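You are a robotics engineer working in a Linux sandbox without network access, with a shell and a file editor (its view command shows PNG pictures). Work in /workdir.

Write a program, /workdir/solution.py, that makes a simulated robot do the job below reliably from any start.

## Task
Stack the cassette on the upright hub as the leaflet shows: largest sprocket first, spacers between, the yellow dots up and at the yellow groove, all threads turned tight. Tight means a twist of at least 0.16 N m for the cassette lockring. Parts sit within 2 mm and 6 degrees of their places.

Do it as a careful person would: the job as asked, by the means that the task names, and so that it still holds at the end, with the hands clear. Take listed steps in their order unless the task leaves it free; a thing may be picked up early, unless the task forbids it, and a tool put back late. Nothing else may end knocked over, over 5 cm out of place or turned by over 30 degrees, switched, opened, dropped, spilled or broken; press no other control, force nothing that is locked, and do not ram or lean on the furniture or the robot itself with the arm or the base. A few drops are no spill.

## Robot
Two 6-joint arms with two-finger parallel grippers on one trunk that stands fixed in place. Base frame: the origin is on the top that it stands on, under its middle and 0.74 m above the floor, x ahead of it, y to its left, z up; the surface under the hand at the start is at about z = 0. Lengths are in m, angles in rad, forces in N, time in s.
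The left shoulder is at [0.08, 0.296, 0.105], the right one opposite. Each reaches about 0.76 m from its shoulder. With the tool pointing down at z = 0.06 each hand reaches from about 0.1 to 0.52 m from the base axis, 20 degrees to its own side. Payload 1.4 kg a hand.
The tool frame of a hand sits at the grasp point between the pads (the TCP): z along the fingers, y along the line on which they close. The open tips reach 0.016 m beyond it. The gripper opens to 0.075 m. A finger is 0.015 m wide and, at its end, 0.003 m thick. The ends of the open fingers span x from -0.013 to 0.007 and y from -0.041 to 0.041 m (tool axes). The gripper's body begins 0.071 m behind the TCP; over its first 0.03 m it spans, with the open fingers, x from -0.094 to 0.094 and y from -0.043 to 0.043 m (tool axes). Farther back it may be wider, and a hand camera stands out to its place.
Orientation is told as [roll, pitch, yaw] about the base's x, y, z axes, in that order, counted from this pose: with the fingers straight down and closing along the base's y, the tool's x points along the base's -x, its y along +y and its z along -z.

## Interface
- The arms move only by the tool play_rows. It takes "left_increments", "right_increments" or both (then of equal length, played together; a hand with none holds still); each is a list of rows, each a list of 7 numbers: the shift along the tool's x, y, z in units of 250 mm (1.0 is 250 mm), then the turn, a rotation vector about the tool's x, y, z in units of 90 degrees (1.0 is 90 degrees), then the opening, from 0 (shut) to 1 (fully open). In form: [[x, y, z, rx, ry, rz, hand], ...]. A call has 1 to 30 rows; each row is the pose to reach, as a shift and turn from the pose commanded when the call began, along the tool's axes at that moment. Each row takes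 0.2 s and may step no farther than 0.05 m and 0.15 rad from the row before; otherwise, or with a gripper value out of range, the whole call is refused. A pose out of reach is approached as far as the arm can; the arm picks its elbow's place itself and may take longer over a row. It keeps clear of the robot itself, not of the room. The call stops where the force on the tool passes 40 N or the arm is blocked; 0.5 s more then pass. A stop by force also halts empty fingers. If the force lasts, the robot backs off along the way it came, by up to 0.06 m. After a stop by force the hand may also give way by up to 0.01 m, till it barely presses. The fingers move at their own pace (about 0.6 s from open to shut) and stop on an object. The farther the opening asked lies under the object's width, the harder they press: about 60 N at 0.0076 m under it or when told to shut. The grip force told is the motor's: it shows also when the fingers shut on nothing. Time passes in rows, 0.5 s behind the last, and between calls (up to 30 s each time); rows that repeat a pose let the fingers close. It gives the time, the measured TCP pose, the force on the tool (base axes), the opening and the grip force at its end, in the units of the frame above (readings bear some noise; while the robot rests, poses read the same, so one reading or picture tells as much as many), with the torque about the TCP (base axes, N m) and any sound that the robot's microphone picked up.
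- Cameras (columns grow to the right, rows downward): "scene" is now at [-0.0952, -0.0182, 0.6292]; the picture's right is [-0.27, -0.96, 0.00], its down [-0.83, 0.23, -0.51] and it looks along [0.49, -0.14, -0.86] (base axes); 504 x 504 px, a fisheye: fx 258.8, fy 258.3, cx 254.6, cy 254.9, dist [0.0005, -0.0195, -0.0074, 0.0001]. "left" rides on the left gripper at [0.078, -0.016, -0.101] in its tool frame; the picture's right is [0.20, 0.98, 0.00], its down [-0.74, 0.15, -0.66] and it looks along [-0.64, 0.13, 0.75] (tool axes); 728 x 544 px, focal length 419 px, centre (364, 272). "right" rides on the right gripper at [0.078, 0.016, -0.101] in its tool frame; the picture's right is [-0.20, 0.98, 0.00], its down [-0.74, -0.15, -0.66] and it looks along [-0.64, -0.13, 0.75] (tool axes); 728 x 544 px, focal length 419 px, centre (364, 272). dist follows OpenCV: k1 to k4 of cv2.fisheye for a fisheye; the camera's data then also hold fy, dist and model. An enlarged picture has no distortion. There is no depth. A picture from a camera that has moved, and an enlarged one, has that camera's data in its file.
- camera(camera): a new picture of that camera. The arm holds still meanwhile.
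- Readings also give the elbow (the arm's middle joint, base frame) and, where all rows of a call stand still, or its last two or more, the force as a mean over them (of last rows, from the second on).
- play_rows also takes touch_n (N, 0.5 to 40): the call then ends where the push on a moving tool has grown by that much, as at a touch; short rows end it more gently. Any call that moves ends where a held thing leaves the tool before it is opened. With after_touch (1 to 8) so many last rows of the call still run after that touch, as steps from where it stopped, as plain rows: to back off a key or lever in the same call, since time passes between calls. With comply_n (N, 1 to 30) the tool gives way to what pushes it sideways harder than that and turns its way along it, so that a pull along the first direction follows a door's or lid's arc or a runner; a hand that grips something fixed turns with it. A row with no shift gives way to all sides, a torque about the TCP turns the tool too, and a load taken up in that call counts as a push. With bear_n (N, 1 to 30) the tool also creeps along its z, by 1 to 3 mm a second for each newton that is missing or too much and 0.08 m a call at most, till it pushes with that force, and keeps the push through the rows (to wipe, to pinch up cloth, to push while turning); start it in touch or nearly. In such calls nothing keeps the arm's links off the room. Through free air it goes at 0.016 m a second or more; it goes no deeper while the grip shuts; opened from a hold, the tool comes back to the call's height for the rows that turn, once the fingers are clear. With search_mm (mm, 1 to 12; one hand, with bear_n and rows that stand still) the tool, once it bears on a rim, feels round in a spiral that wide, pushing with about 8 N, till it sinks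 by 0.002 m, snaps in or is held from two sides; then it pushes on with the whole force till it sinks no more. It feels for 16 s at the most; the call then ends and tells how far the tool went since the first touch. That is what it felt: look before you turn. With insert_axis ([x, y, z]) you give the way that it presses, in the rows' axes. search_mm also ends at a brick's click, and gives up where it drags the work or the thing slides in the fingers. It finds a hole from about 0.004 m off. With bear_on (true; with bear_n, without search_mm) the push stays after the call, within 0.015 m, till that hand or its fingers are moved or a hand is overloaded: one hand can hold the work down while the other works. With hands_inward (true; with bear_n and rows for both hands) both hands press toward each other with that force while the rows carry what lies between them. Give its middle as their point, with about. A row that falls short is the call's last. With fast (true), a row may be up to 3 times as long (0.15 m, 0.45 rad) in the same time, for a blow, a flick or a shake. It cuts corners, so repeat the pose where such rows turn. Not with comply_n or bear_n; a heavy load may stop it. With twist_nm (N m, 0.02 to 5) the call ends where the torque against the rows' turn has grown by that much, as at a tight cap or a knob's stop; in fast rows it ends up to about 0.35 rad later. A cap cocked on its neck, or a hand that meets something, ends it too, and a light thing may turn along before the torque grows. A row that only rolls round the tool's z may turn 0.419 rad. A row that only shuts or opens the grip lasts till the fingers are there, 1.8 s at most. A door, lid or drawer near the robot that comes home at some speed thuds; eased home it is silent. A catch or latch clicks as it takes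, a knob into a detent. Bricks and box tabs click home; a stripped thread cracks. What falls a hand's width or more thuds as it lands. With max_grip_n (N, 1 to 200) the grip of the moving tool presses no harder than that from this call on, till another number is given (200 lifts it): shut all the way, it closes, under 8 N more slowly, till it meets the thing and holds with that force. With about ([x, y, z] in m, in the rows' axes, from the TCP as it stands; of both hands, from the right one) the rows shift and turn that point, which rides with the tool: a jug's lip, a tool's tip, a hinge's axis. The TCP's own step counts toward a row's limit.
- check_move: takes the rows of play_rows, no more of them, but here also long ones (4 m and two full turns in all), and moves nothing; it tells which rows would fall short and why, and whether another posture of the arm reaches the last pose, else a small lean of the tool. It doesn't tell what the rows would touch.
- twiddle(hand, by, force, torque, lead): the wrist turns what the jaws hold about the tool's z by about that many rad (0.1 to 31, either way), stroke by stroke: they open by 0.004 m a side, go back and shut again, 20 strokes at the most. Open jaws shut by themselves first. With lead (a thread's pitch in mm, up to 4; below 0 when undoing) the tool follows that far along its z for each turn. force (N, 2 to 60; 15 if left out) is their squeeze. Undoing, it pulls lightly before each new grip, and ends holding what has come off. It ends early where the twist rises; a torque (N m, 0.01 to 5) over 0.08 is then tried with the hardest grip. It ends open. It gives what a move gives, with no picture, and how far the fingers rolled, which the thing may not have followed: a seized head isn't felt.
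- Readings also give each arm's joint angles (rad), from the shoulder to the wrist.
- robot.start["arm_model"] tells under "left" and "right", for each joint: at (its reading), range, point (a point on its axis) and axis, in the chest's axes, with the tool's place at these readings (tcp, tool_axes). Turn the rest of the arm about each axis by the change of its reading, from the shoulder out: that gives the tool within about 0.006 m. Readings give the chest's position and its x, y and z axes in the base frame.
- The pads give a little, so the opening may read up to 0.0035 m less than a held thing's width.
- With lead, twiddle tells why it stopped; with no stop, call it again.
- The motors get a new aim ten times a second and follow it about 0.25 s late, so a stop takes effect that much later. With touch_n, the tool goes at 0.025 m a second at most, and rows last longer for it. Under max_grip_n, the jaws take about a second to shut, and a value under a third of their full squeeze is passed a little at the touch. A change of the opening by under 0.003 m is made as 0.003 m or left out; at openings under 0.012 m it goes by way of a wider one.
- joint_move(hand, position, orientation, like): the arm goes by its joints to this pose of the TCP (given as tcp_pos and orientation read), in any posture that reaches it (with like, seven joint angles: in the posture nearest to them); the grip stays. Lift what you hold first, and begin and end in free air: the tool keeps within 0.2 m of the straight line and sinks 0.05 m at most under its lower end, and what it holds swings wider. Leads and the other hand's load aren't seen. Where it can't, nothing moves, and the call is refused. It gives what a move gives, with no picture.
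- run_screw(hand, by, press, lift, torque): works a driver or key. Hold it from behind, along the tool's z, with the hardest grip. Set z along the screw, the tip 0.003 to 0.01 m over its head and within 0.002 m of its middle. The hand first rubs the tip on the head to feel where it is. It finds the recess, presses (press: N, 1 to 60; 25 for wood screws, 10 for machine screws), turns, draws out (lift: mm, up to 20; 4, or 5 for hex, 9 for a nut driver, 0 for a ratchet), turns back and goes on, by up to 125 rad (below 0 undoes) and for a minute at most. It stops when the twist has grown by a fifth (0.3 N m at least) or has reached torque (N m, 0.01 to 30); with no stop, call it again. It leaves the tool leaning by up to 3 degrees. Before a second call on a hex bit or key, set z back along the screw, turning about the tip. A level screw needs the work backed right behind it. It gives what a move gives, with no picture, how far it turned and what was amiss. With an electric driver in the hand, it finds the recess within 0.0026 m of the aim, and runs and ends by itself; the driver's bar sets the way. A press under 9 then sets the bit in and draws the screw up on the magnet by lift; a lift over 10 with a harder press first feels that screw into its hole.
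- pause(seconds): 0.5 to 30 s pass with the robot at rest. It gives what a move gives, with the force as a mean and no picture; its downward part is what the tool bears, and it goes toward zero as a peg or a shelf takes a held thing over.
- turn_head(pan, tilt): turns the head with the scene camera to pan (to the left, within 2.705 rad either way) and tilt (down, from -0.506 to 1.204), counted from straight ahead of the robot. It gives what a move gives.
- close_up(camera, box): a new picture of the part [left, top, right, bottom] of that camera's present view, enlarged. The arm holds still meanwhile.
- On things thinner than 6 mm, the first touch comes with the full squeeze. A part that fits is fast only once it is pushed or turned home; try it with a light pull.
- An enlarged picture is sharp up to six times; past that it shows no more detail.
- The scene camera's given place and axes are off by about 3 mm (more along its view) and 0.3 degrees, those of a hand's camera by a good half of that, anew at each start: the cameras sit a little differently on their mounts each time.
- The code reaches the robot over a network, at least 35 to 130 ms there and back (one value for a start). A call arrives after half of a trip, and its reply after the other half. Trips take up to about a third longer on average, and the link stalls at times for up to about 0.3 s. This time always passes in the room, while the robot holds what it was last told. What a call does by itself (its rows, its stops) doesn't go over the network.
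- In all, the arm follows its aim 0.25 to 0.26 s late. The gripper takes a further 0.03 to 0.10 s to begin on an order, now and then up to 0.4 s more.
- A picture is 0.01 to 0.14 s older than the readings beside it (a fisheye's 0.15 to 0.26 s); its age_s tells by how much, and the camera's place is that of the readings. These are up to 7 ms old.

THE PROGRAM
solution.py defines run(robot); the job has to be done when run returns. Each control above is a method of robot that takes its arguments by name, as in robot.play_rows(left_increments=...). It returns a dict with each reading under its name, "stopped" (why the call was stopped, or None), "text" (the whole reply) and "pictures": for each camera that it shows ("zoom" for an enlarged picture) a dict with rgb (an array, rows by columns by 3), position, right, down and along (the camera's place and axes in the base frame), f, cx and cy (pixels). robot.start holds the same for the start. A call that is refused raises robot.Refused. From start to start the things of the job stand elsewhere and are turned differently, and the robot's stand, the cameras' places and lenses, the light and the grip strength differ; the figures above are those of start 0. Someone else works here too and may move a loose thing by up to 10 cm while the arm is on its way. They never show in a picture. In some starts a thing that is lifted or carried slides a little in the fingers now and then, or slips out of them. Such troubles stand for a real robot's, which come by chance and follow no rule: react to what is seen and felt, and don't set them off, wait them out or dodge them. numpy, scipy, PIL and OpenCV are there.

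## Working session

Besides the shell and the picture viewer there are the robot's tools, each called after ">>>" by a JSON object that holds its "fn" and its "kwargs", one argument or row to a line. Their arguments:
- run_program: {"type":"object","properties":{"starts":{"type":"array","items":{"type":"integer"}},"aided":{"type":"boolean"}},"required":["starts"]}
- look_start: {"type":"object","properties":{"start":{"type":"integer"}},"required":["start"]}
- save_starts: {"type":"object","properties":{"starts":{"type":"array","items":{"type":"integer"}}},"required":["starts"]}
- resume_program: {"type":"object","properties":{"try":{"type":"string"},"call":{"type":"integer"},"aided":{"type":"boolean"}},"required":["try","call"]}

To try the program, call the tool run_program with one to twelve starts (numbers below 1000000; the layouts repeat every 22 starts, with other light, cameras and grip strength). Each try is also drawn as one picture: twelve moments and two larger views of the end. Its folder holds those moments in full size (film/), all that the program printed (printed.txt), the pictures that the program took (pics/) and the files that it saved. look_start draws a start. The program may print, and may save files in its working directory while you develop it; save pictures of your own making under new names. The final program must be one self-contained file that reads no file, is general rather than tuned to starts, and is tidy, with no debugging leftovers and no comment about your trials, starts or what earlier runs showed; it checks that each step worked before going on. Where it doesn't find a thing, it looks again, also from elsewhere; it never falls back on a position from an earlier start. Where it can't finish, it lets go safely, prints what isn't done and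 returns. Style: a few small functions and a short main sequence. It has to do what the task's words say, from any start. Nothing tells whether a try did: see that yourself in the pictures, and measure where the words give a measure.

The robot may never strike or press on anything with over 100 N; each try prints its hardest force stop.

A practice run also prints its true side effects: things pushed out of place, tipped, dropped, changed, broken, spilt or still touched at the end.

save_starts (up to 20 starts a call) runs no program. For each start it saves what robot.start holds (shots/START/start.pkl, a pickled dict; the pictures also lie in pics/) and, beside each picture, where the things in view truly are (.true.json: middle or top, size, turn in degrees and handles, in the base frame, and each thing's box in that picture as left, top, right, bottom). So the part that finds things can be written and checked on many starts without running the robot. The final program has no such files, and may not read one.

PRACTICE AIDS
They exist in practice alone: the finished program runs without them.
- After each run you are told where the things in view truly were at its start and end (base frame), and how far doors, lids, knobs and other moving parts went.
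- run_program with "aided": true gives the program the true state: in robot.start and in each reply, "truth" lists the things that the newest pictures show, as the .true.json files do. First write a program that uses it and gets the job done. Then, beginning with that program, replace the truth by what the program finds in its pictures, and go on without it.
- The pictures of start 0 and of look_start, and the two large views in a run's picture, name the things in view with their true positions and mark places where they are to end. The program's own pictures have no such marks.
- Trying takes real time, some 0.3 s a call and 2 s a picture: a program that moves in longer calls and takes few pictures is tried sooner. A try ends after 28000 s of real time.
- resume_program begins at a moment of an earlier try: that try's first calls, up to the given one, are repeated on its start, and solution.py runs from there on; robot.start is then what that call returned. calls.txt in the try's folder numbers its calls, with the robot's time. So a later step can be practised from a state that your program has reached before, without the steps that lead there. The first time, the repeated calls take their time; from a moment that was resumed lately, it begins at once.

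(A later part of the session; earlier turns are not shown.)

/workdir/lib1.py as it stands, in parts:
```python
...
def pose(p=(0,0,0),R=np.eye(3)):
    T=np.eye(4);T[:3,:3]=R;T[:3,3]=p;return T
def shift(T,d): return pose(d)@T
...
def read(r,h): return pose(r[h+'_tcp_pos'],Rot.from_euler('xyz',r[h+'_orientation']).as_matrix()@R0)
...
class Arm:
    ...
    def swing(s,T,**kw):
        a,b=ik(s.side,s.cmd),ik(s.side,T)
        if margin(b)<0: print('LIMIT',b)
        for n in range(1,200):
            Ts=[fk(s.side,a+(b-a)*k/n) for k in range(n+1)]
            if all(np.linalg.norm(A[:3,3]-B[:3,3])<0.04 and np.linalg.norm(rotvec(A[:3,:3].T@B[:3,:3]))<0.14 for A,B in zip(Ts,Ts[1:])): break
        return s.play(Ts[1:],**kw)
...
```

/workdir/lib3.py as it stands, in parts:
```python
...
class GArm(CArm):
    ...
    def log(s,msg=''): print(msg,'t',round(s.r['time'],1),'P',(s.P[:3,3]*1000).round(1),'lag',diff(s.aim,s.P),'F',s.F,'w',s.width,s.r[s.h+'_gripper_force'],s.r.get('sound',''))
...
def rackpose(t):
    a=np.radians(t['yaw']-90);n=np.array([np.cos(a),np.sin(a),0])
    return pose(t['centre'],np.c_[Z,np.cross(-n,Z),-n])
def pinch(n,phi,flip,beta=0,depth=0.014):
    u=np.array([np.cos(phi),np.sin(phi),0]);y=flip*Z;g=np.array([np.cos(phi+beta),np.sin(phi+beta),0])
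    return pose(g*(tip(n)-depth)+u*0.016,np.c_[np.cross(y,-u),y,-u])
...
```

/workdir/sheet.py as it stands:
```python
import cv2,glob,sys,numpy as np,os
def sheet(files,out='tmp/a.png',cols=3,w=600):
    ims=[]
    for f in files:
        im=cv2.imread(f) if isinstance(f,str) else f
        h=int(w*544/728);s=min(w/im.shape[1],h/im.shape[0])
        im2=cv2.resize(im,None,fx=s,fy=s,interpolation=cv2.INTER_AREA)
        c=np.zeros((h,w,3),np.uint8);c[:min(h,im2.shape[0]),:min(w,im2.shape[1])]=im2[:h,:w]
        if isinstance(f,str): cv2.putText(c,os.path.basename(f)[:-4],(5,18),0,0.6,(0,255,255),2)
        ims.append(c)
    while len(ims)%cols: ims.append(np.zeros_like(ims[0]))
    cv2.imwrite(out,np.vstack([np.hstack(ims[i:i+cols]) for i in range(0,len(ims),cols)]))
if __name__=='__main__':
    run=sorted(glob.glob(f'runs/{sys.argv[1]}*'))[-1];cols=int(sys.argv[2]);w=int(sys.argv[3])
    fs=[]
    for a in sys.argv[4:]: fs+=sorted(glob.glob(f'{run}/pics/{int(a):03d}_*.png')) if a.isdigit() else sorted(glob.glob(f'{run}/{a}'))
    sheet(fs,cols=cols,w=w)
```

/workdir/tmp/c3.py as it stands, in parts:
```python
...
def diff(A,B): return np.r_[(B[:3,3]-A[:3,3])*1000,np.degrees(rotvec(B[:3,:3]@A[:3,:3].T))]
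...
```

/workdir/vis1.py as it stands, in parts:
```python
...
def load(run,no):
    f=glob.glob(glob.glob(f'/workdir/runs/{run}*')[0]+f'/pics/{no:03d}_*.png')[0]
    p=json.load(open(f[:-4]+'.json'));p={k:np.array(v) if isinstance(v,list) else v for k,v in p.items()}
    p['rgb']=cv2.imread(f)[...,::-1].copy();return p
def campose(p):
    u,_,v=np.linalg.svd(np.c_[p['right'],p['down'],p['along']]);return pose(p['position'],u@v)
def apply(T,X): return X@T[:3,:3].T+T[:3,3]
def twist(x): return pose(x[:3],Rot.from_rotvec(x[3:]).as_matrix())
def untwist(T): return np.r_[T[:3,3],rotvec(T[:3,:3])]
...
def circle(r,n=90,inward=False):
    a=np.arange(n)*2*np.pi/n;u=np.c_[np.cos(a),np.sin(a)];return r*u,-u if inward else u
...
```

View /workdir/tmp/a.png

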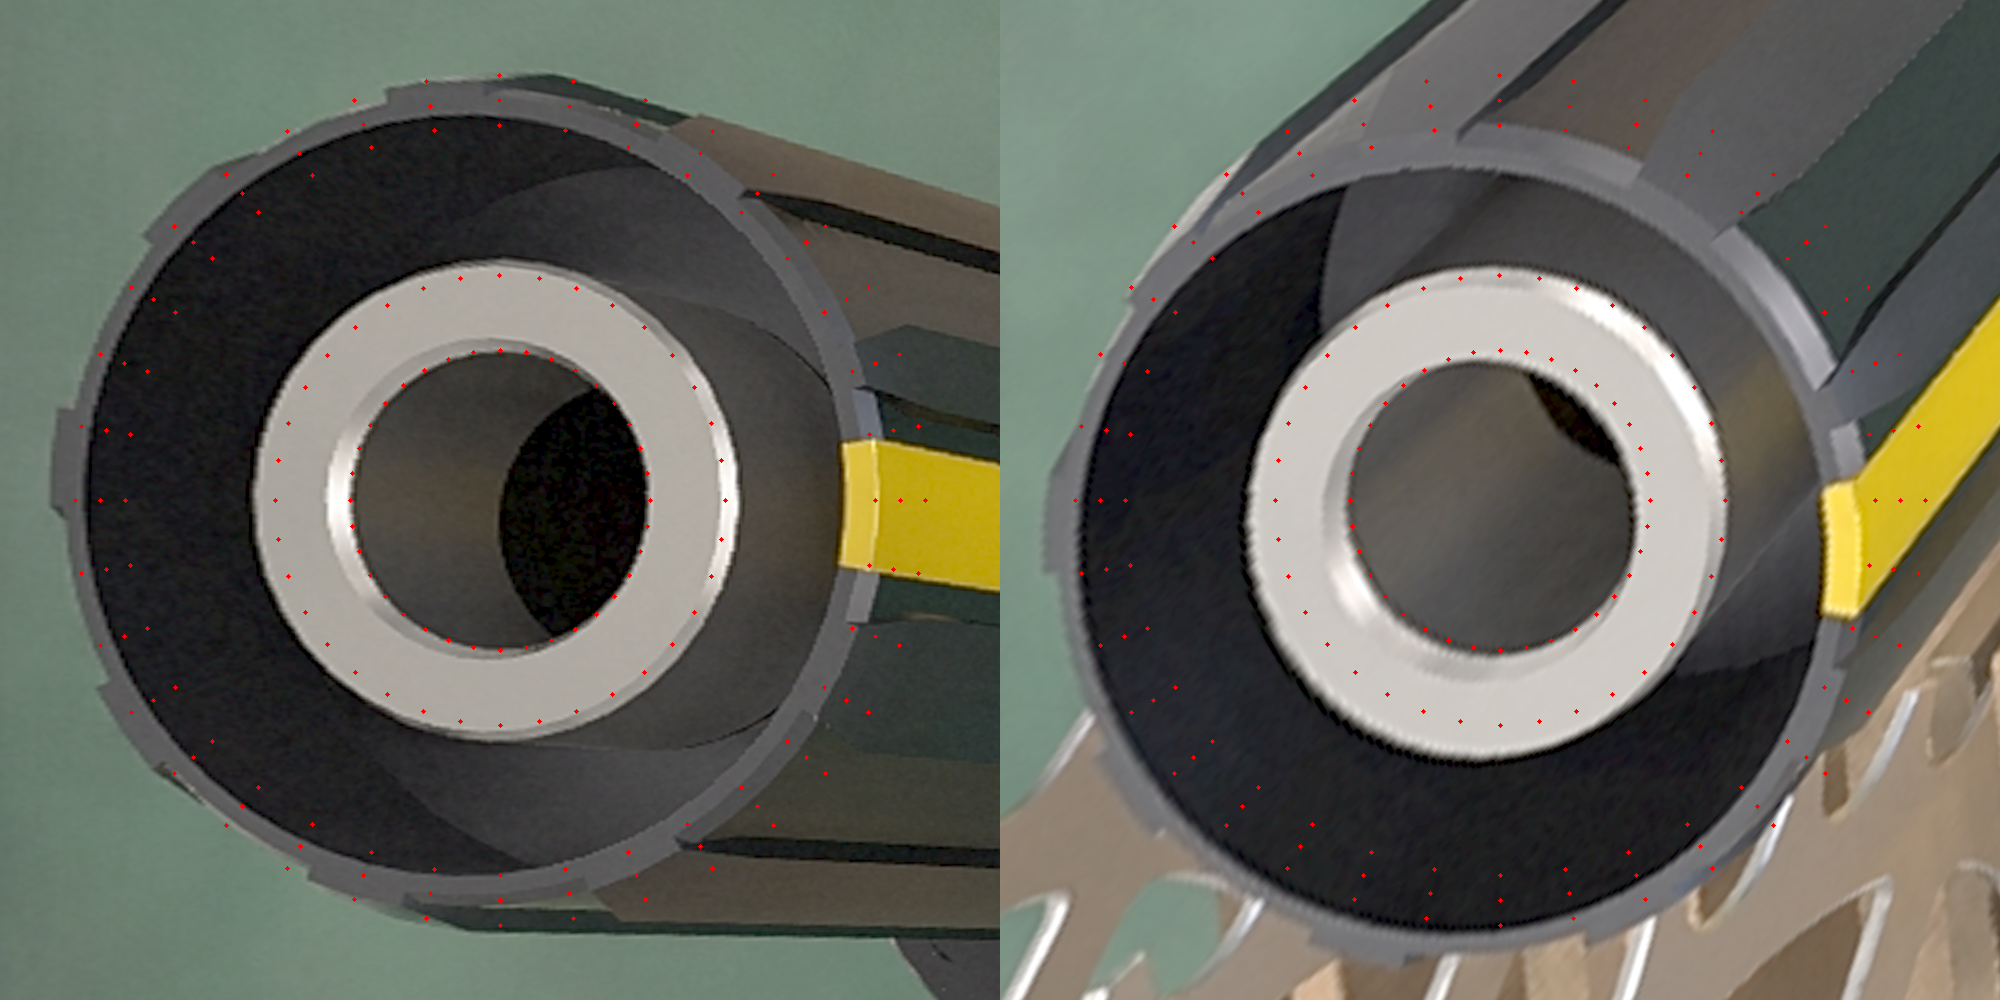

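```bash
cd /workdir && cat > see.py <<'E'
from models import *
class View:
    def __init__(s,p):
        s.rgb=p['rgb'];s.C=campose(p);s.f=p['f'];s.c=np.array([p['cx'],p['cy']])-0.5;s.tints={}
    def project(s,Xc): return Xc[...,:2]/Xc[...,2:]*s.f+s.c
    def tint(s,name):
        if name not in s.tints:
            t=tint(s.rgb,'light' if name=='dark' else name);s.tints[name]=-t if name=='dark' else t
        return s.tints[name]
def sample(img,S):
    S=S.astype(np.float32)
    return cv2.remap(img,S[...,0],S[...,1],cv2.INTER_LINEAR,borderMode=cv2.BORDER_REPLICATE).reshape(*S.shape[:2],-1)
def outline(v,T,edges):
    TC=inv(v.C)@T;X,D,N=edges(inv(TC)[:3,3]);Xc=apply(TC,X);uv=v.project(Xc)
    t=v.project(apply(TC,X+1e-4*D))-uv;n=np.c_[-t[:,1],t[:,0]];n/=np.linalg.norm(n,axis=1)[:,None]+1e-12
    n*=np.sign(((v.project(apply(TC,X+1e-4*N))-uv)*n).sum(1))[:,None]
    G=np.c_[n,-(n*Xc[:,:2]).sum(1)/Xc[:,2]]*v.f/Xc[:,2:]@TC[:3,:3]
    seen=(uv>2).all(1)&(uv<np.array(v.rgb.shape[1::-1])-3).all(1)&(Xc[:,2]>0.02)
    return uv[seen],n[seen],np.c_[G,np.cross(X,G)][seen]
def slope(d,name): return np.linalg.norm(d,axis=-1) if name=='any' else d[...,0]
def coarse(v,model,T,reach):
    """shifts T across the line of sight to where the model's edges match best"""
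    z=(inv(v.C)@T)[2,3];w=reach*v.f/z;step=max(1.5,w/20);a=np.arange(-w,w+step,step)
    S=np.stack(np.meshgrid(a,a),-1).reshape(-1,2);score=0
    for name,edges in model:
        uv,n,_=outline(v,T,edges)
        if len(uv):
            P=uv[:,None]+S;d=n[:,None]*step
            score=score+np.clip(slope(sample(v.tint(name),P-d)-sample(v.tint(name),P+d),name),-0.05,0.12).sum(0)
    best=S[np.argmax(score*(1-0.1*(S**2).sum(1)/w**2))]
    return shift(T,v.C[:3,:2]@best*z/v.f)
def probe(v,name,edges,T,reach):
    uv,n,J=outline(v,T,edges)
    if not len(uv): return np.zeros(0),J,np.zeros(0),np.zeros(0),uv,n
    w=int(max(3,reach*v.f/(inv(v.C)@T)[2,3]));s=np.arange(-w-1,w+2)
    prof=sample(v.tint(name),uv[:,None]+n[:,None]*s[None,:,None])
    g=slope(prof[:,:-2]-prof[:,2:],name)/2
    k=np.argmax(g*(1-0.5*(s[1:-1]/w)**2),1);k1=np.clip(k,1,g.shape[1]-2);i=np.arange(len(uv))
    a,b,c=g[i,k1-1],g[i,k1],g[i,k1+1]
    off=s[1:-1][k1]+np.clip((a-c)/(2*(a-2*b+c)-1e-9),-1,1)
    return off,J,((k==k1)&(b>0.008))*np.minimum(b/0.03,1),np.full(len(uv),max(1,w/4)),uv,n
def refine(views,model,T0,sigma,T=None,reaches=(0.002,0.0012,0.0007,0.0004),dbg=None):
    T=T0 if T is None else T;sigma=np.array(sigma,float)
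    for reach in np.repeat(reaches,2):
        M=[probe(v,name,edges,T,reach) for v in views for name,edges in model]
        off,J,wt,sc=(np.concatenate([m[i] for m in M]) for i in range(4))
        x=np.zeros(6);e0=untwist(inv(T0)@T)
        for it in range(5):
            w=wt/(1+((off-J@x)/sc)**2)**2/sc**2
            A=J.T@(J*w[:,None])+np.diag(1/sigma**2)
            x=np.linalg.solve(A,J.T@(w*off)-e0/sigma**2)
        T=T@twist(x)
    r=off-J@x;inl=(wt>0)&(abs(r)<1.0)
    if dbg is not None:
        i0=0
        for v,m in zip([v for v in views for _ in model],M):
            im=dbg.setdefault(id(v),(255*(v.rgb[...,::-1]/255)**0.7).astype(np.uint8).copy())
            for uv,n,o,g in zip(m[4],m[5],m[0],inl[i0:]):
                cv2.circle(im,tuple(int(a) for a in np.round((uv+n*o*g)*8)),9,(0,255,0) if g else (0,0,255),-1,cv2.LINE_AA,3)
            i0+=len(m[0])
    return T,dict(inl=round(float(inl.mean()),2),rms=round(float(np.sqrt((r[inl]**2).mean())),2) if inl.any() else 9,sd=(np.sqrt(np.diag(inv(A)))*[1e3,1e3,1e3,57,57,57]).round(2),r=r,good=inl,J=J,A=A,w=w,parts=[len(m[0]) for m in M])
def locate(views,model,T0,sigma,search=0.01,**kw):
    return refine(views,model,T0,sigma,coarse(views[0],model,T0,search),**kw)
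def ring(r,z,inward=False,chamfer=0.0,n=60,side=0):
    P,N=circle(r,n,inward)
    def edges(eye):
        lean=(N*(eye[:2]-P)).sum(1)/max(eye[2]-z,1e-3)
        top=(lean<-1)[:,None]
        X=np.where(top,np.c_[P-N*chamfer,np.full(n,z)],np.c_[P,np.full(n,z-chamfer)]);N3=np.c_[N,np.zeros(n)]
        k=lean*side>=0
        return X[k],np.cross(Z,N3)[k],N3[k]
    return edges
def lines(*segs,step=0.001):
    X=[];D=[];N=[]
    for a,b,n in segs:
        a,b=np.array(a),np.array(b);k=max(1,int(np.linalg.norm(b-a)/step))
        X+=[a+(b-a)*(i+.5)/k for i in range(k)];D+=[(b-a)/np.linalg.norm(b-a)]*k;N+=[n]*k
    E=np.array(X).reshape(-1,3),np.array(D).reshape(-1,3),np.array(N,float).reshape(-1,3)
    return lambda eye:E
HP=dict(capo=.0095,capi=.006,capz=-.00125,ch=.0004,sr=.0162,sw=.00255,sl=.036,rim=.01525,out=.0173,ti=.0152)
def hubmodel(depth=0.036,full=False,h=HP):
    r,w=h['sr'],h['sw']
    segs=[((r,s*w,-0.001),(r,s*w,-depth+0.002),(0,s,0)) for s in (1,-1) if depth>0.004]+[((h['ti'],-0.002,0),(h['ti'],0.002,0),(-1,0,0.3))]
    if full: segs.append(((r,-0.002,-h['sl']),(r,0.002,-h['sl']),(0,0,-1)))
    def flanks(eye):
        a=np.arctan2(eye[1],eye[0]);b=np.arccos(h['out']/np.hypot(*eye[:2]));us=[np.array([np.cos(a+s*b),np.sin(a+s*b),0]) for s in (1,-1)]
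        return lines(*[(u*h['out']-Z*0.004,u*h['out']-Z*min(depth,0.02),u) for u in us])(eye)
    m=[('light',ring(h['capo'],h['capz'],chamfer=h['ch'])),('light',ring(h['capi'],h['capz'],True,h['ch'],40)),('yellow',lines(*segs)),('light',ring(h['rim'],0,True,n=80,side=1))]
    return m+([('any',flanks)] if depth>0.008 else [])
E
cat > tmp/h5.py <<'E'
import sys; sys.path.insert(0,'/workdir')
from see import *
from sheet import sheet
pics=pickle.load(open('runs/010_start0/hub.pkl','rb'))
dbg={}
for i in (1,3,5,7,9,11,13,14):
    v=View(pics[i]);c=[.3086,.0602,.1627] if i<8 or i==14 else [.3118,.0734,.165]
    T0=pose(c,rz(np.pi));T,info=locate([v],hubmodel(full=True),T0,[.005,.005,.005,.005,.005,.02],dbg=dbg)
    ps=np.cumsum([0]+info['parts'])
    print(i,diff(T0,T),info['inl'],info['rms'],info['sd'],[round(float(np.median(info['r'][a:b])),2) if b>a else None for a,b in zip(ps,ps[1:])])
sheet(list(dbg.values()),cols=3,w=660)
E
python tmp/h5.py
```

```text
1 [-0.06 -0.33  0.52  0.11  0.08 -2.72] 0.59 0.36 [0.1  0.06 0.12 0.12 0.15 0.12] [0.6, 0.14, 0.41, 2.25, -0.04]
3 [ 1.14 -0.33 -0.65  0.36  0.42 -0.16] 0.62 0.38 [0.12 0.03 0.13 0.11 0.14 0.11] [1.02, -0.49, 1.76, 0.35, 0.14]
5 [ 1.8  -0.66  0.02  0.16 -0.1  -2.3 ] 0.59 0.4 [0.16 0.12 0.06 0.1  0.1  0.13] [1.03, 0.39, 0.7, 1.38, -0.04]
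7 [ 0.51 -1.22  2.34  0.22 -0.16 -0.46] 0.36 0.38 [0.22 0.07 0.03 0.12 0.21 0.13] [-0.31, -0.18, 1.03, 0.69, -0.04]
9 [ 0.56  1.07 -0.27  0.05  0.82  2.4 ] 0.6 0.37 [0.12 0.12 0.1  0.11 0.1  0.15] [0.99, -0.14, 0.2, 0.93, 0.12]
11 [ 1.17  0.11 -0.24  0.38  0.28  1.35] 0.58 0.5 [0.19 0.08 0.11 0.1  0.13 0.13] [1.4, 0.38, 0.85, 1.57, -0.15]
13 [ 1.02  2.53 -0.11 -0.01  0.5   1.02] 0.6 0.47 [0.07 0.2  0.09 0.12 0.09 0.35] [1.72, 0.14, 1.23, 0.6, -0.1]
14 [  5.09   0.52 -12.16   0.01   0.1   -2.1 ] 0.81 0.37 [1.11 0.26 1.31 0.21 0.25 0.34] [0.22, 0.07, 1.04, 0.44, -0.13]
```

View /workdir/tmp/a.png

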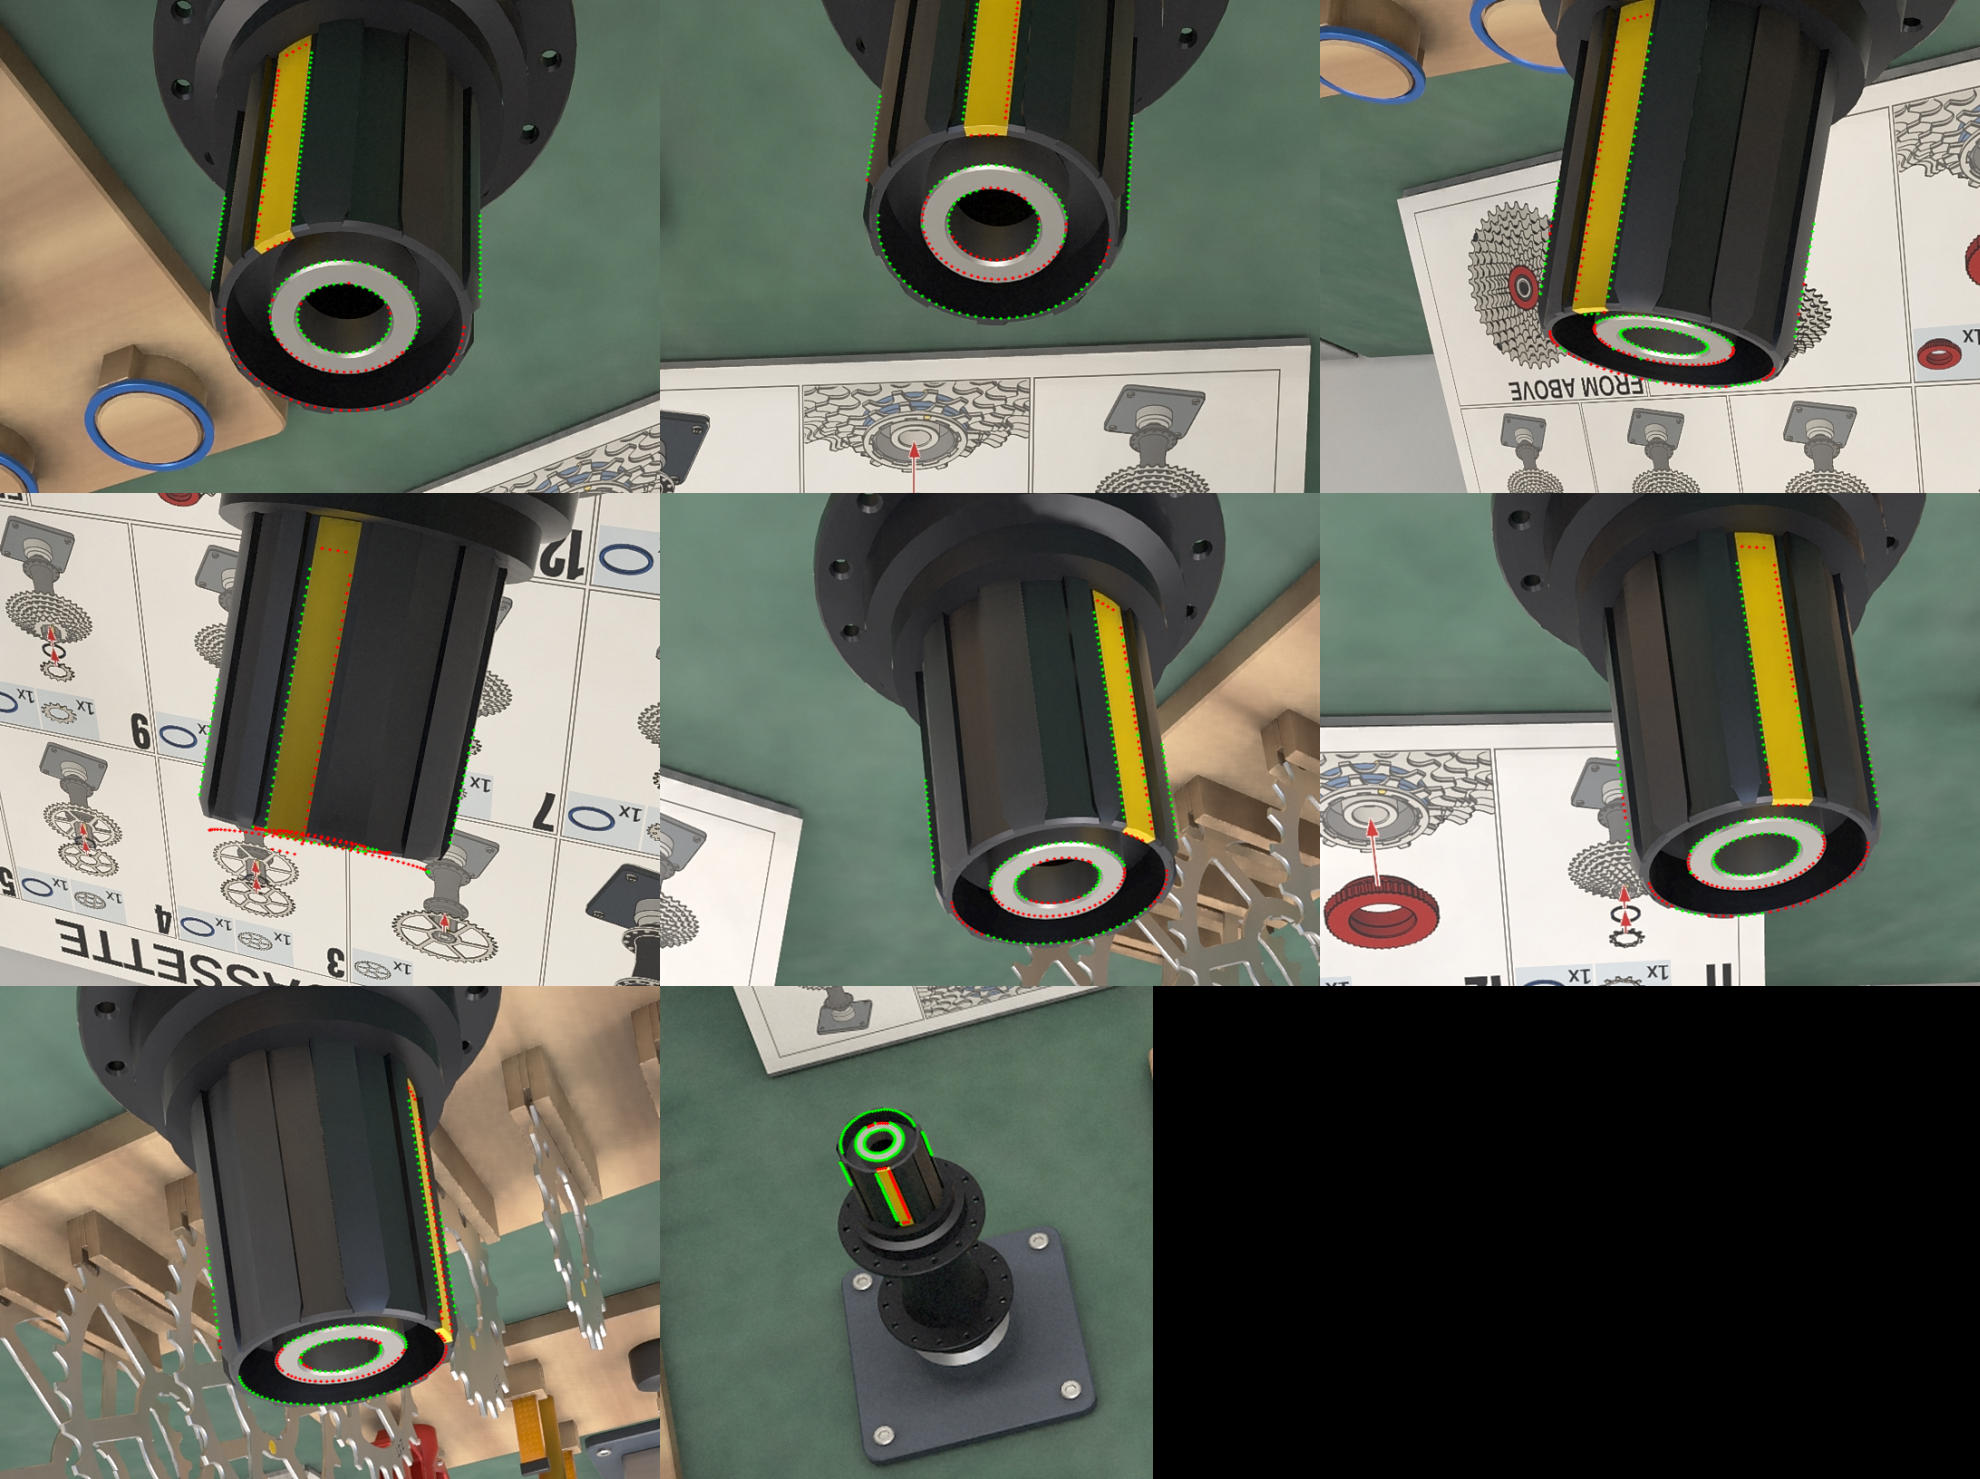

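```bash
cd /workdir && python - <<'E'
s=open('see.py').read()
s=s.replace('''            t=tint(s.rgb,'light' if name=='dark' else name);s.tints[name]=-t if name=='dark' else t''','''            s.tints[name]=cv2.GaussianBlur(s.rgb.astype(np.float32),(0,0),0.8)@np.float32(TINTS[name]).T/255''')
s=s.replace('class View:','''TINTS={'light':[[.33,.34,.33]],'dark':[[-.33,-.34,-.33]],'yellow':[[.5,.5,-1]],'blue':[[-1,0,1]],'red':[[1,-1,0]],'any':np.eye(3)*0.7}
class View:''')
s=s.replace('sl=.036','sl=.0383')
open('see.py','w').write(s)
E
cat > tmp/bundle.py <<'E'
import sys; sys.path.insert(0,'/workdir')
from see import *
def bundle(cases,make,h,free,sigma,n=3,verbose=True):
    """cases: list of [views,T0,kw]; make(h,**kw)->model"""
    h=dict(h);Ts=[None]*len(cases)
    for it in range(n):
        H=np.eye(len(free))/0.001**2;g=np.zeros(len(free));infos=[]
        for ci,(views,T0,kw) in enumerate(cases):
            m=make(h=h,**kw)
            T,info=locate(views,m,T0,sigma) if Ts[ci] is None else refine(views,m,T0,sigma,Ts[ci],reaches=(.0007,.0004))
            Ts[ci]=T;infos.append(info)
            o=lambda m:[np.vstack([outline(v,T,e)[i] for v in views for _,e in m]) for i in (0,1)]
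            uv,nn=o(m);K=[]
            for k in free:
                for e in (1e-6,-1e-6,1e-8):
                    u2=o(make(h={**h,k:h[k]+e},**kw))[0]
                    if len(u2)==len(uv): K.append(np.clip(((u2-uv)*nn).sum(1)/e,-1e5,1e5));break
            if len(uv)!=len(info['r']): continue
            K=np.array(K).T;J=info['J'];w=info['w'];B=K.T@(J*w[:,None]);H+=K.T@(K*w[:,None])-B@inv(info['A'])@B.T;g+=K.T@(w*info['r'])-B@inv(info['A'])@(J.T@(w*info['r']))*0
        d=np.linalg.solve(H,g)
        for k,x in zip(free,d): h[k]+=x
        print({k:round(h[k]*1000,2) for k in free},np.mean([i['inl'] for i in infos]).round(2))
    print('sd',(np.sqrt(np.diag(inv(H)))*1000).round(2))
    if verbose:
        for c,T,info in zip(cases,Ts,infos):
            ps=np.cumsum([0]+info['parts'])
            print(diff(c[1],T),info['inl'],info['rms'],[round(float(np.median(info['r'][a:b])),2) if b>a else None for a,b in zip(ps,ps[1:])])
    return h,Ts
if __name__=='__main__':
    pics=pickle.load(open('runs/010_start0/hub.pkl','rb'))
    cases=[[[View(pics[i])],pose([.3086,.0602,.1627] if i<8 else [.3118,.0734,.165],rz(np.pi)),dict(full=True)] for i in (1,3,5,9,11,13)]
    bundle(cases,hubmodel,HP,['capi','capz','ch','sr','sw','sl','rim','out','ti'],[.005,.005,.005,.01,.01,.04],6)
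E
python tmp/bundle.py
```

```text
{'capi': np.float64(5.97), 'capz': np.float64(-1.2), 'ch': np.float64(0.44), 'sr': np.float64(16.07), 'sw': np.float64(2.61), 'sl': np.float64(38.2), 'rim': np.float64(15.08), 'out': np.float64(17.23), 'ti': np.float64(15.15)} 0.77
{'capi': np.float64(5.96), 'capz': np.float64(-1.14), 'ch': np.float64(0.44), 'sr': np.float64(16.01), 'sw': np.float64(2.61), 'sl': np.float64(37.99), 'rim': np.float64(14.95), 'out': np.float64(17.17), 'ti': np.float64(15.07)} 0.83
{'capi': np.float64(5.95), 'capz': np.float64(-1.06), 'ch': np.float64(0.45), 'sr': np.float64(15.99), 'sw': np.float64(2.61), 'sl': np.float64(37.85), 'rim': np.float64(14.91), 'out': np.float64(17.15), 'ti': np.float64(15.0)} 0.89
{'capi': np.float64(5.94), 'capz': np.float64(-1.0), 'ch': np.float64(0.46), 'sr': np.float64(15.98), 'sw': np.float64(2.61), 'sl': np.float64(37.69), 'rim': np.float64(14.9), 'out': np.float64(17.14), 'ti': np.float64(14.94)} 0.9
{'capi': np.float64(5.93), 'capz': np.float64(-0.97), 'ch': np.float64(0.47), 'sr': np.float64(15.97), 'sw': np.float64(2.61), 'sl': np.float64(37.58), 'rim': np.float64(14.9), 'out': np.float64(17.14), 'ti': np.float64(14.9)} 0.93
{'capi': np.float64(5.92), 'capz': np.float64(-0.95), 'ch': np.float64(0.47), 'sr': np.float64(15.97), 'sw': np.float64(2.6), 'sl': np.float64(37.5), 'rim': np.float64(14.89), 'out': np.float64(17.13), 'ti': np.float64(14.88)} 0.94
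sd [0.01 0.04 0.04 0.04 0.01 0.11 0.03 0.03 0.05]
[-0.84  0.22  1.37  0.14  0.11 -1.46] 0.95 0.29 [-0.13, 0.05, -0.07, 0.08, 0.24]
[-0.45 -0.11  1.04  0.36 -0.14 -1.26] 0.95 0.34 [-0.02, -0.06, -0.1, -0.08, -0.09]
[ 0.47  0.42  0.33  0.11 -0.19 -1.  ] 0.91 0.33 [-0.11, 0.28, -0.03, -0.62, 0.17]
[-0.49 -0.08  0.61  0.54  0.48  0.91] 0.98 0.3 [0.05, 0.07, 0.09, 0.15, 0.11]
[-0.41 -0.5   0.48  0.62  0.34  0.61] 0.92 0.36 [0.23, 0.0, 0.1, 0.01, -0.42]
[ 0.45  0.27  0.75  0.55  0.46 -2.39] 0.91 0.29 [0.1, 0.07, -0.01, 0.1, -0.03]
```

```bash
cd /workdir && sed -i 's/^HP=.*/HP=dict(capo=.00955,capi=.00595,capz=-.001,ch=.00047,sr=.01605,sw=.00262,sl=.0376,rim=.01497,out=.01722,ti=.01495)/' see.py
cat > solution.py <<'E'
import sys; sys.path.insert(0,'/workdir')
from see import *
def run(robot):
    L,R=Arm(robot,'left'),Arm(robot,'right');rng=np.random.default_rng(0);log=[]
    for arm,T in ((L,pose([0.28,0.15,0.24],rz(np.pi))@pinch(28,-0.5,1)),(R,pose([0.3,-0.1,0.22],rz(0.6)@ry(-0.6)@R0))):
        arm.swing(T)
        r=robot.joint_move(hand=arm.h,position=[float(x) for x in T[:3,3]],orientation=[float(x) for x in Rot.from_matrix(T[:3,:3]@R0).as_euler('xyz')]);arm.r=r;arm.cmd=T
        q0=ik(arm.side,T);print(q0);q=q0.copy()
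        for i in range(45):
            amp=[0.03,0.01,0.003][i//15]
            if i%3==0: d=rng.choice([-1,1],6)*amp*rng.uniform(0.3,1,6)
            q=q+d-0.05*(q-q0)
            arm.go(fk(arm.side,q),hold=i%2*2)
            log.append((arm.h,q,ik(arm.side,arm.T),arm.r[arm.h+'_joint angles'],arm.F,arm.r['time']))
        arm.swing(pose([0.25,0.3*arm.side,0.22],ry(-0.5)@R0))
    pickle.dump(log,open('log.pkl','wb'))
E
```

```text
(no output)
```

>>> {"fn": "run_program", "kwargs": {
  "starts": [0,9]
}}

```text
start 0: the program ran to its end; ended at 110 s after 96 calls; force stops 0; side effects: none; picture: runs/012_start0/film.png
truly, at the start (base frame, m): thirty six tooth sprocket middle [0.486, 0.287, 0.086], turned 95.0 degrees; thirty two tooth sprocket middle [0.448, 0.283, 0.078], turned 95.0 degrees; sprocket spacer middle [0.42, -0.158, 0.027], turned -95.0 degrees; twenty eight tooth sprocket middle [0.41, 0.28, 0.07], turned 95.0 degrees; sprocket spacer middle [0.414, -0.229, 0.027], turned -95.0 degrees; twenty four tooth sprocket middle [0.372, 0.277, 0.062], turned 95.0 degrees; sprocket spacer middle [0.408, -0.301, 0.027], turned -95.0 degrees; twenty one tooth sprocket middle [0.333, 0.274, 0.056], turned 95.0 degrees; sprocket spacer middle [0.402, -0.373, 0.027], turned -95.0 degrees; eighteen tooth sprocket middle [0.295, 0.27, 0.05], turned 95.0 degrees; sixteen tooth sprocket middle [0.257, 0.267, 0.046], turned 95.0 degrees; fourteen tooth sprocket middle [0.273, -0.086, 0.025], turned -95.0 degrees; sprocket spacer middle [0.341, -0.26, 0.027], turned -95.0 degrees; twelve tooth sprocket middle [0.266, -0.175, 0.025], turned -95.0 degrees; sprocket spacer middle [0.335, -0.331, 0.027], turned -95.0 degrees; eleven tooth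 sprocket middle [0.259, -0.26, 0.026], turned -95.0 degrees
truly, at the end (base frame, m): thirty six tooth sprocket middle [0.486, 0.287, 0.086], turned 95.0 degrees; sprocket spacer middle [0.425, -0.086, 0.027], turned -95.0 degrees; thirty two tooth sprocket middle [0.448, 0.283, 0.078], turned 95.0 degrees; sprocket spacer middle [0.42, -0.158, 0.027], turned -95.0 degrees; twenty eight tooth sprocket middle [0.41, 0.28, 0.07], turned 95.0 degrees; sprocket spacer middle [0.414, -0.229, 0.027], turned -95.0 degrees; twenty four tooth sprocket middle [0.372, 0.277, 0.062], turned 95.0 degrees; sprocket spacer middle [0.408, -0.301, 0.027], turned -95.0 degrees; twenty one tooth sprocket middle [0.333, 0.274, 0.056], turned 95.0 degrees; sprocket spacer middle [0.402, -0.373, 0.027], turned -95.0 degrees; eighteen tooth sprocket middle [0.295, 0.27, 0.05], turned 95.0 degrees; sixteen tooth sprocket middle [0.257, 0.267, 0.046], turned 95.0 degrees; sprocket spacer middle [0.347, -0.188, 0.027], turned -95.0 degrees; fourteen tooth sprocket middle [0.273, -0.086, 0.025], turned -95.0 degrees; sprocket spacer middle [0.341, -0.26, 0.027], turned -95.0 degrees; twelve tooth sprocket middle [0.266, -0.175, 0.025], turned -95.0 degrees
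[-1.5737 -1.3266  2.8515  0.0459  1.0737  1.5708]
[ 0.7161 -0.1759  1.6709  1.0497 -0.0654  0.096 ]

start 9: the program ran to its end; ended at 107 s after 96 calls; force stops 0; side effects: none; picture: runs/012_start9/film.png
truly, at the start (base frame, m): thirty six tooth sprocket middle [0.506, 0.307, 0.086], turned 90.0 degrees; thirty two tooth sprocket middle [0.467, 0.307, 0.078], turned 90.0 degrees; twenty eight tooth sprocket middle [0.429, 0.307, 0.07], turned 90.0 degrees; sprocket spacer middle [0.354, -0.199, 0.027], turned -91.0 degrees; twenty four tooth sprocket middle [0.391, 0.307, 0.062], turned 90.0 degrees; sprocket spacer middle [0.352, -0.271, 0.027], turned -91.0 degrees; twenty one tooth sprocket middle [0.352, 0.308, 0.056], turned 90.0 degrees; sprocket spacer middle [0.351, -0.343, 0.027], turned -91.0 degrees; eighteen tooth sprocket middle [0.314, 0.308, 0.05], turned 90.0 degrees; sixteen tooth sprocket middle [0.276, 0.308, 0.046], turned 90.0 degrees; fourteen tooth sprocket middle [0.206, -0.063, 0.025], turned -91.0 degrees; twelve tooth sprocket middle [0.203, -0.153, 0.025], turned -91.0 degrees; eleven tooth sprocket middle [0.201, -0.238, 0.026], turned -91.0 degrees; cassette lockring middle [0.199, -0.323, 0.025], turned -91.0 degrees; sprocket board middle [0.39, 0.308, 0.014], turned -90.0 degrees; spacer board middle [0.274, -0.197, 0.015], turned -91.0 degrees
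truly, at the end (base frame, m): thirty six tooth sprocket middle [0.506, 0.307, 0.086], turned 90.0 degrees; thirty two tooth sprocket middle [0.467, 0.307, 0.078], turned 90.0 degrees; sprocket spacer middle [0.356, -0.127, 0.027], turned -91.0 degrees; twenty eight tooth sprocket middle [0.429, 0.307, 0.07], turned 90.0 degrees; sprocket spacer middle [0.354, -0.199, 0.027], turned -91.0 degrees; twenty four tooth sprocket middle [0.391, 0.307, 0.062], turned 90.0 degrees; sprocket spacer middle [0.352, -0.271, 0.027], turned -91.0 degrees; twenty one tooth sprocket middle [0.352, 0.308, 0.056], turned 90.0 degrees; sprocket spacer middle [0.351, -0.343, 0.027], turned -91.0 degrees; eighteen tooth sprocket middle [0.314, 0.308, 0.05], turned 90.0 degrees; sixteen tooth sprocket middle [0.276, 0.308, 0.046], turned 90.0 degrees; fourteen tooth sprocket middle [0.206, -0.063, 0.025], turned -91.0 degrees; twelve tooth sprocket middle [0.203, -0.153, 0.025], turned -91.0 degrees; eleven tooth sprocket middle [0.201, -0.238, 0.026], turned -91.0 degrees; cassette lockring middle [0.199, -0.323, 0.025], turned -91.0 degrees; spacer board middle [0.274, -0.197, 0.015], turned -91.0 degrees
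[-1.5737 -1.3266  2.8515  0.0459  1.0737  1.5708]
[ 0.7161 -0.1759  1.6709  1.0497 -0.0654  0.096 ]
```

```bash
cd /workdir && cat > tmp/l1.py <<'E'
import sys; sys.path.insert(0,'/workdir')
from lib1 import *
import matplotlib; matplotlib.use('Agg'); import matplotlib.pyplot as plt
fig,ax=plt.subplots(4,6,figsize=(20,11))
for a,s in enumerate((0,9)):
    log=pickle.load(open(f'runs/012_start{s}/log.pkl','rb'))
    for b,h in enumerate(('left','right')):
        l=[x for x in log if x[0]==h];qc=np.array([x[1] for x in l]);qm=np.array([x[2] for x in l])
        for j in range(6):
            A=ax[a*2+b,j];dq=np.r_[0,np.diff(qm[:,j])]*1000;lag=(qc-qm)[:,j]*1000
            A.scatter(dq,lag,c=np.arange(45)%2,s=18,cmap='bwr');A.set_xlim(-15,15);A.grid();A.set_title(f'{s} {h} J{j+1}')
plt.tight_layout();plt.savefig('tmp/a.png',dpi=85)
E
python tmp/l1.py
```

```text
Traceback (most recent call last):
  File "/workdir/tmp/l1.py", line 3, in <module>
    import matplotlib; matplotlib.use('Agg'); import matplotlib.pyplot as plt
    ^^^^^^^^^^^^^^^^^
ModuleNotFoundError: No module named 'matplotlib'
```

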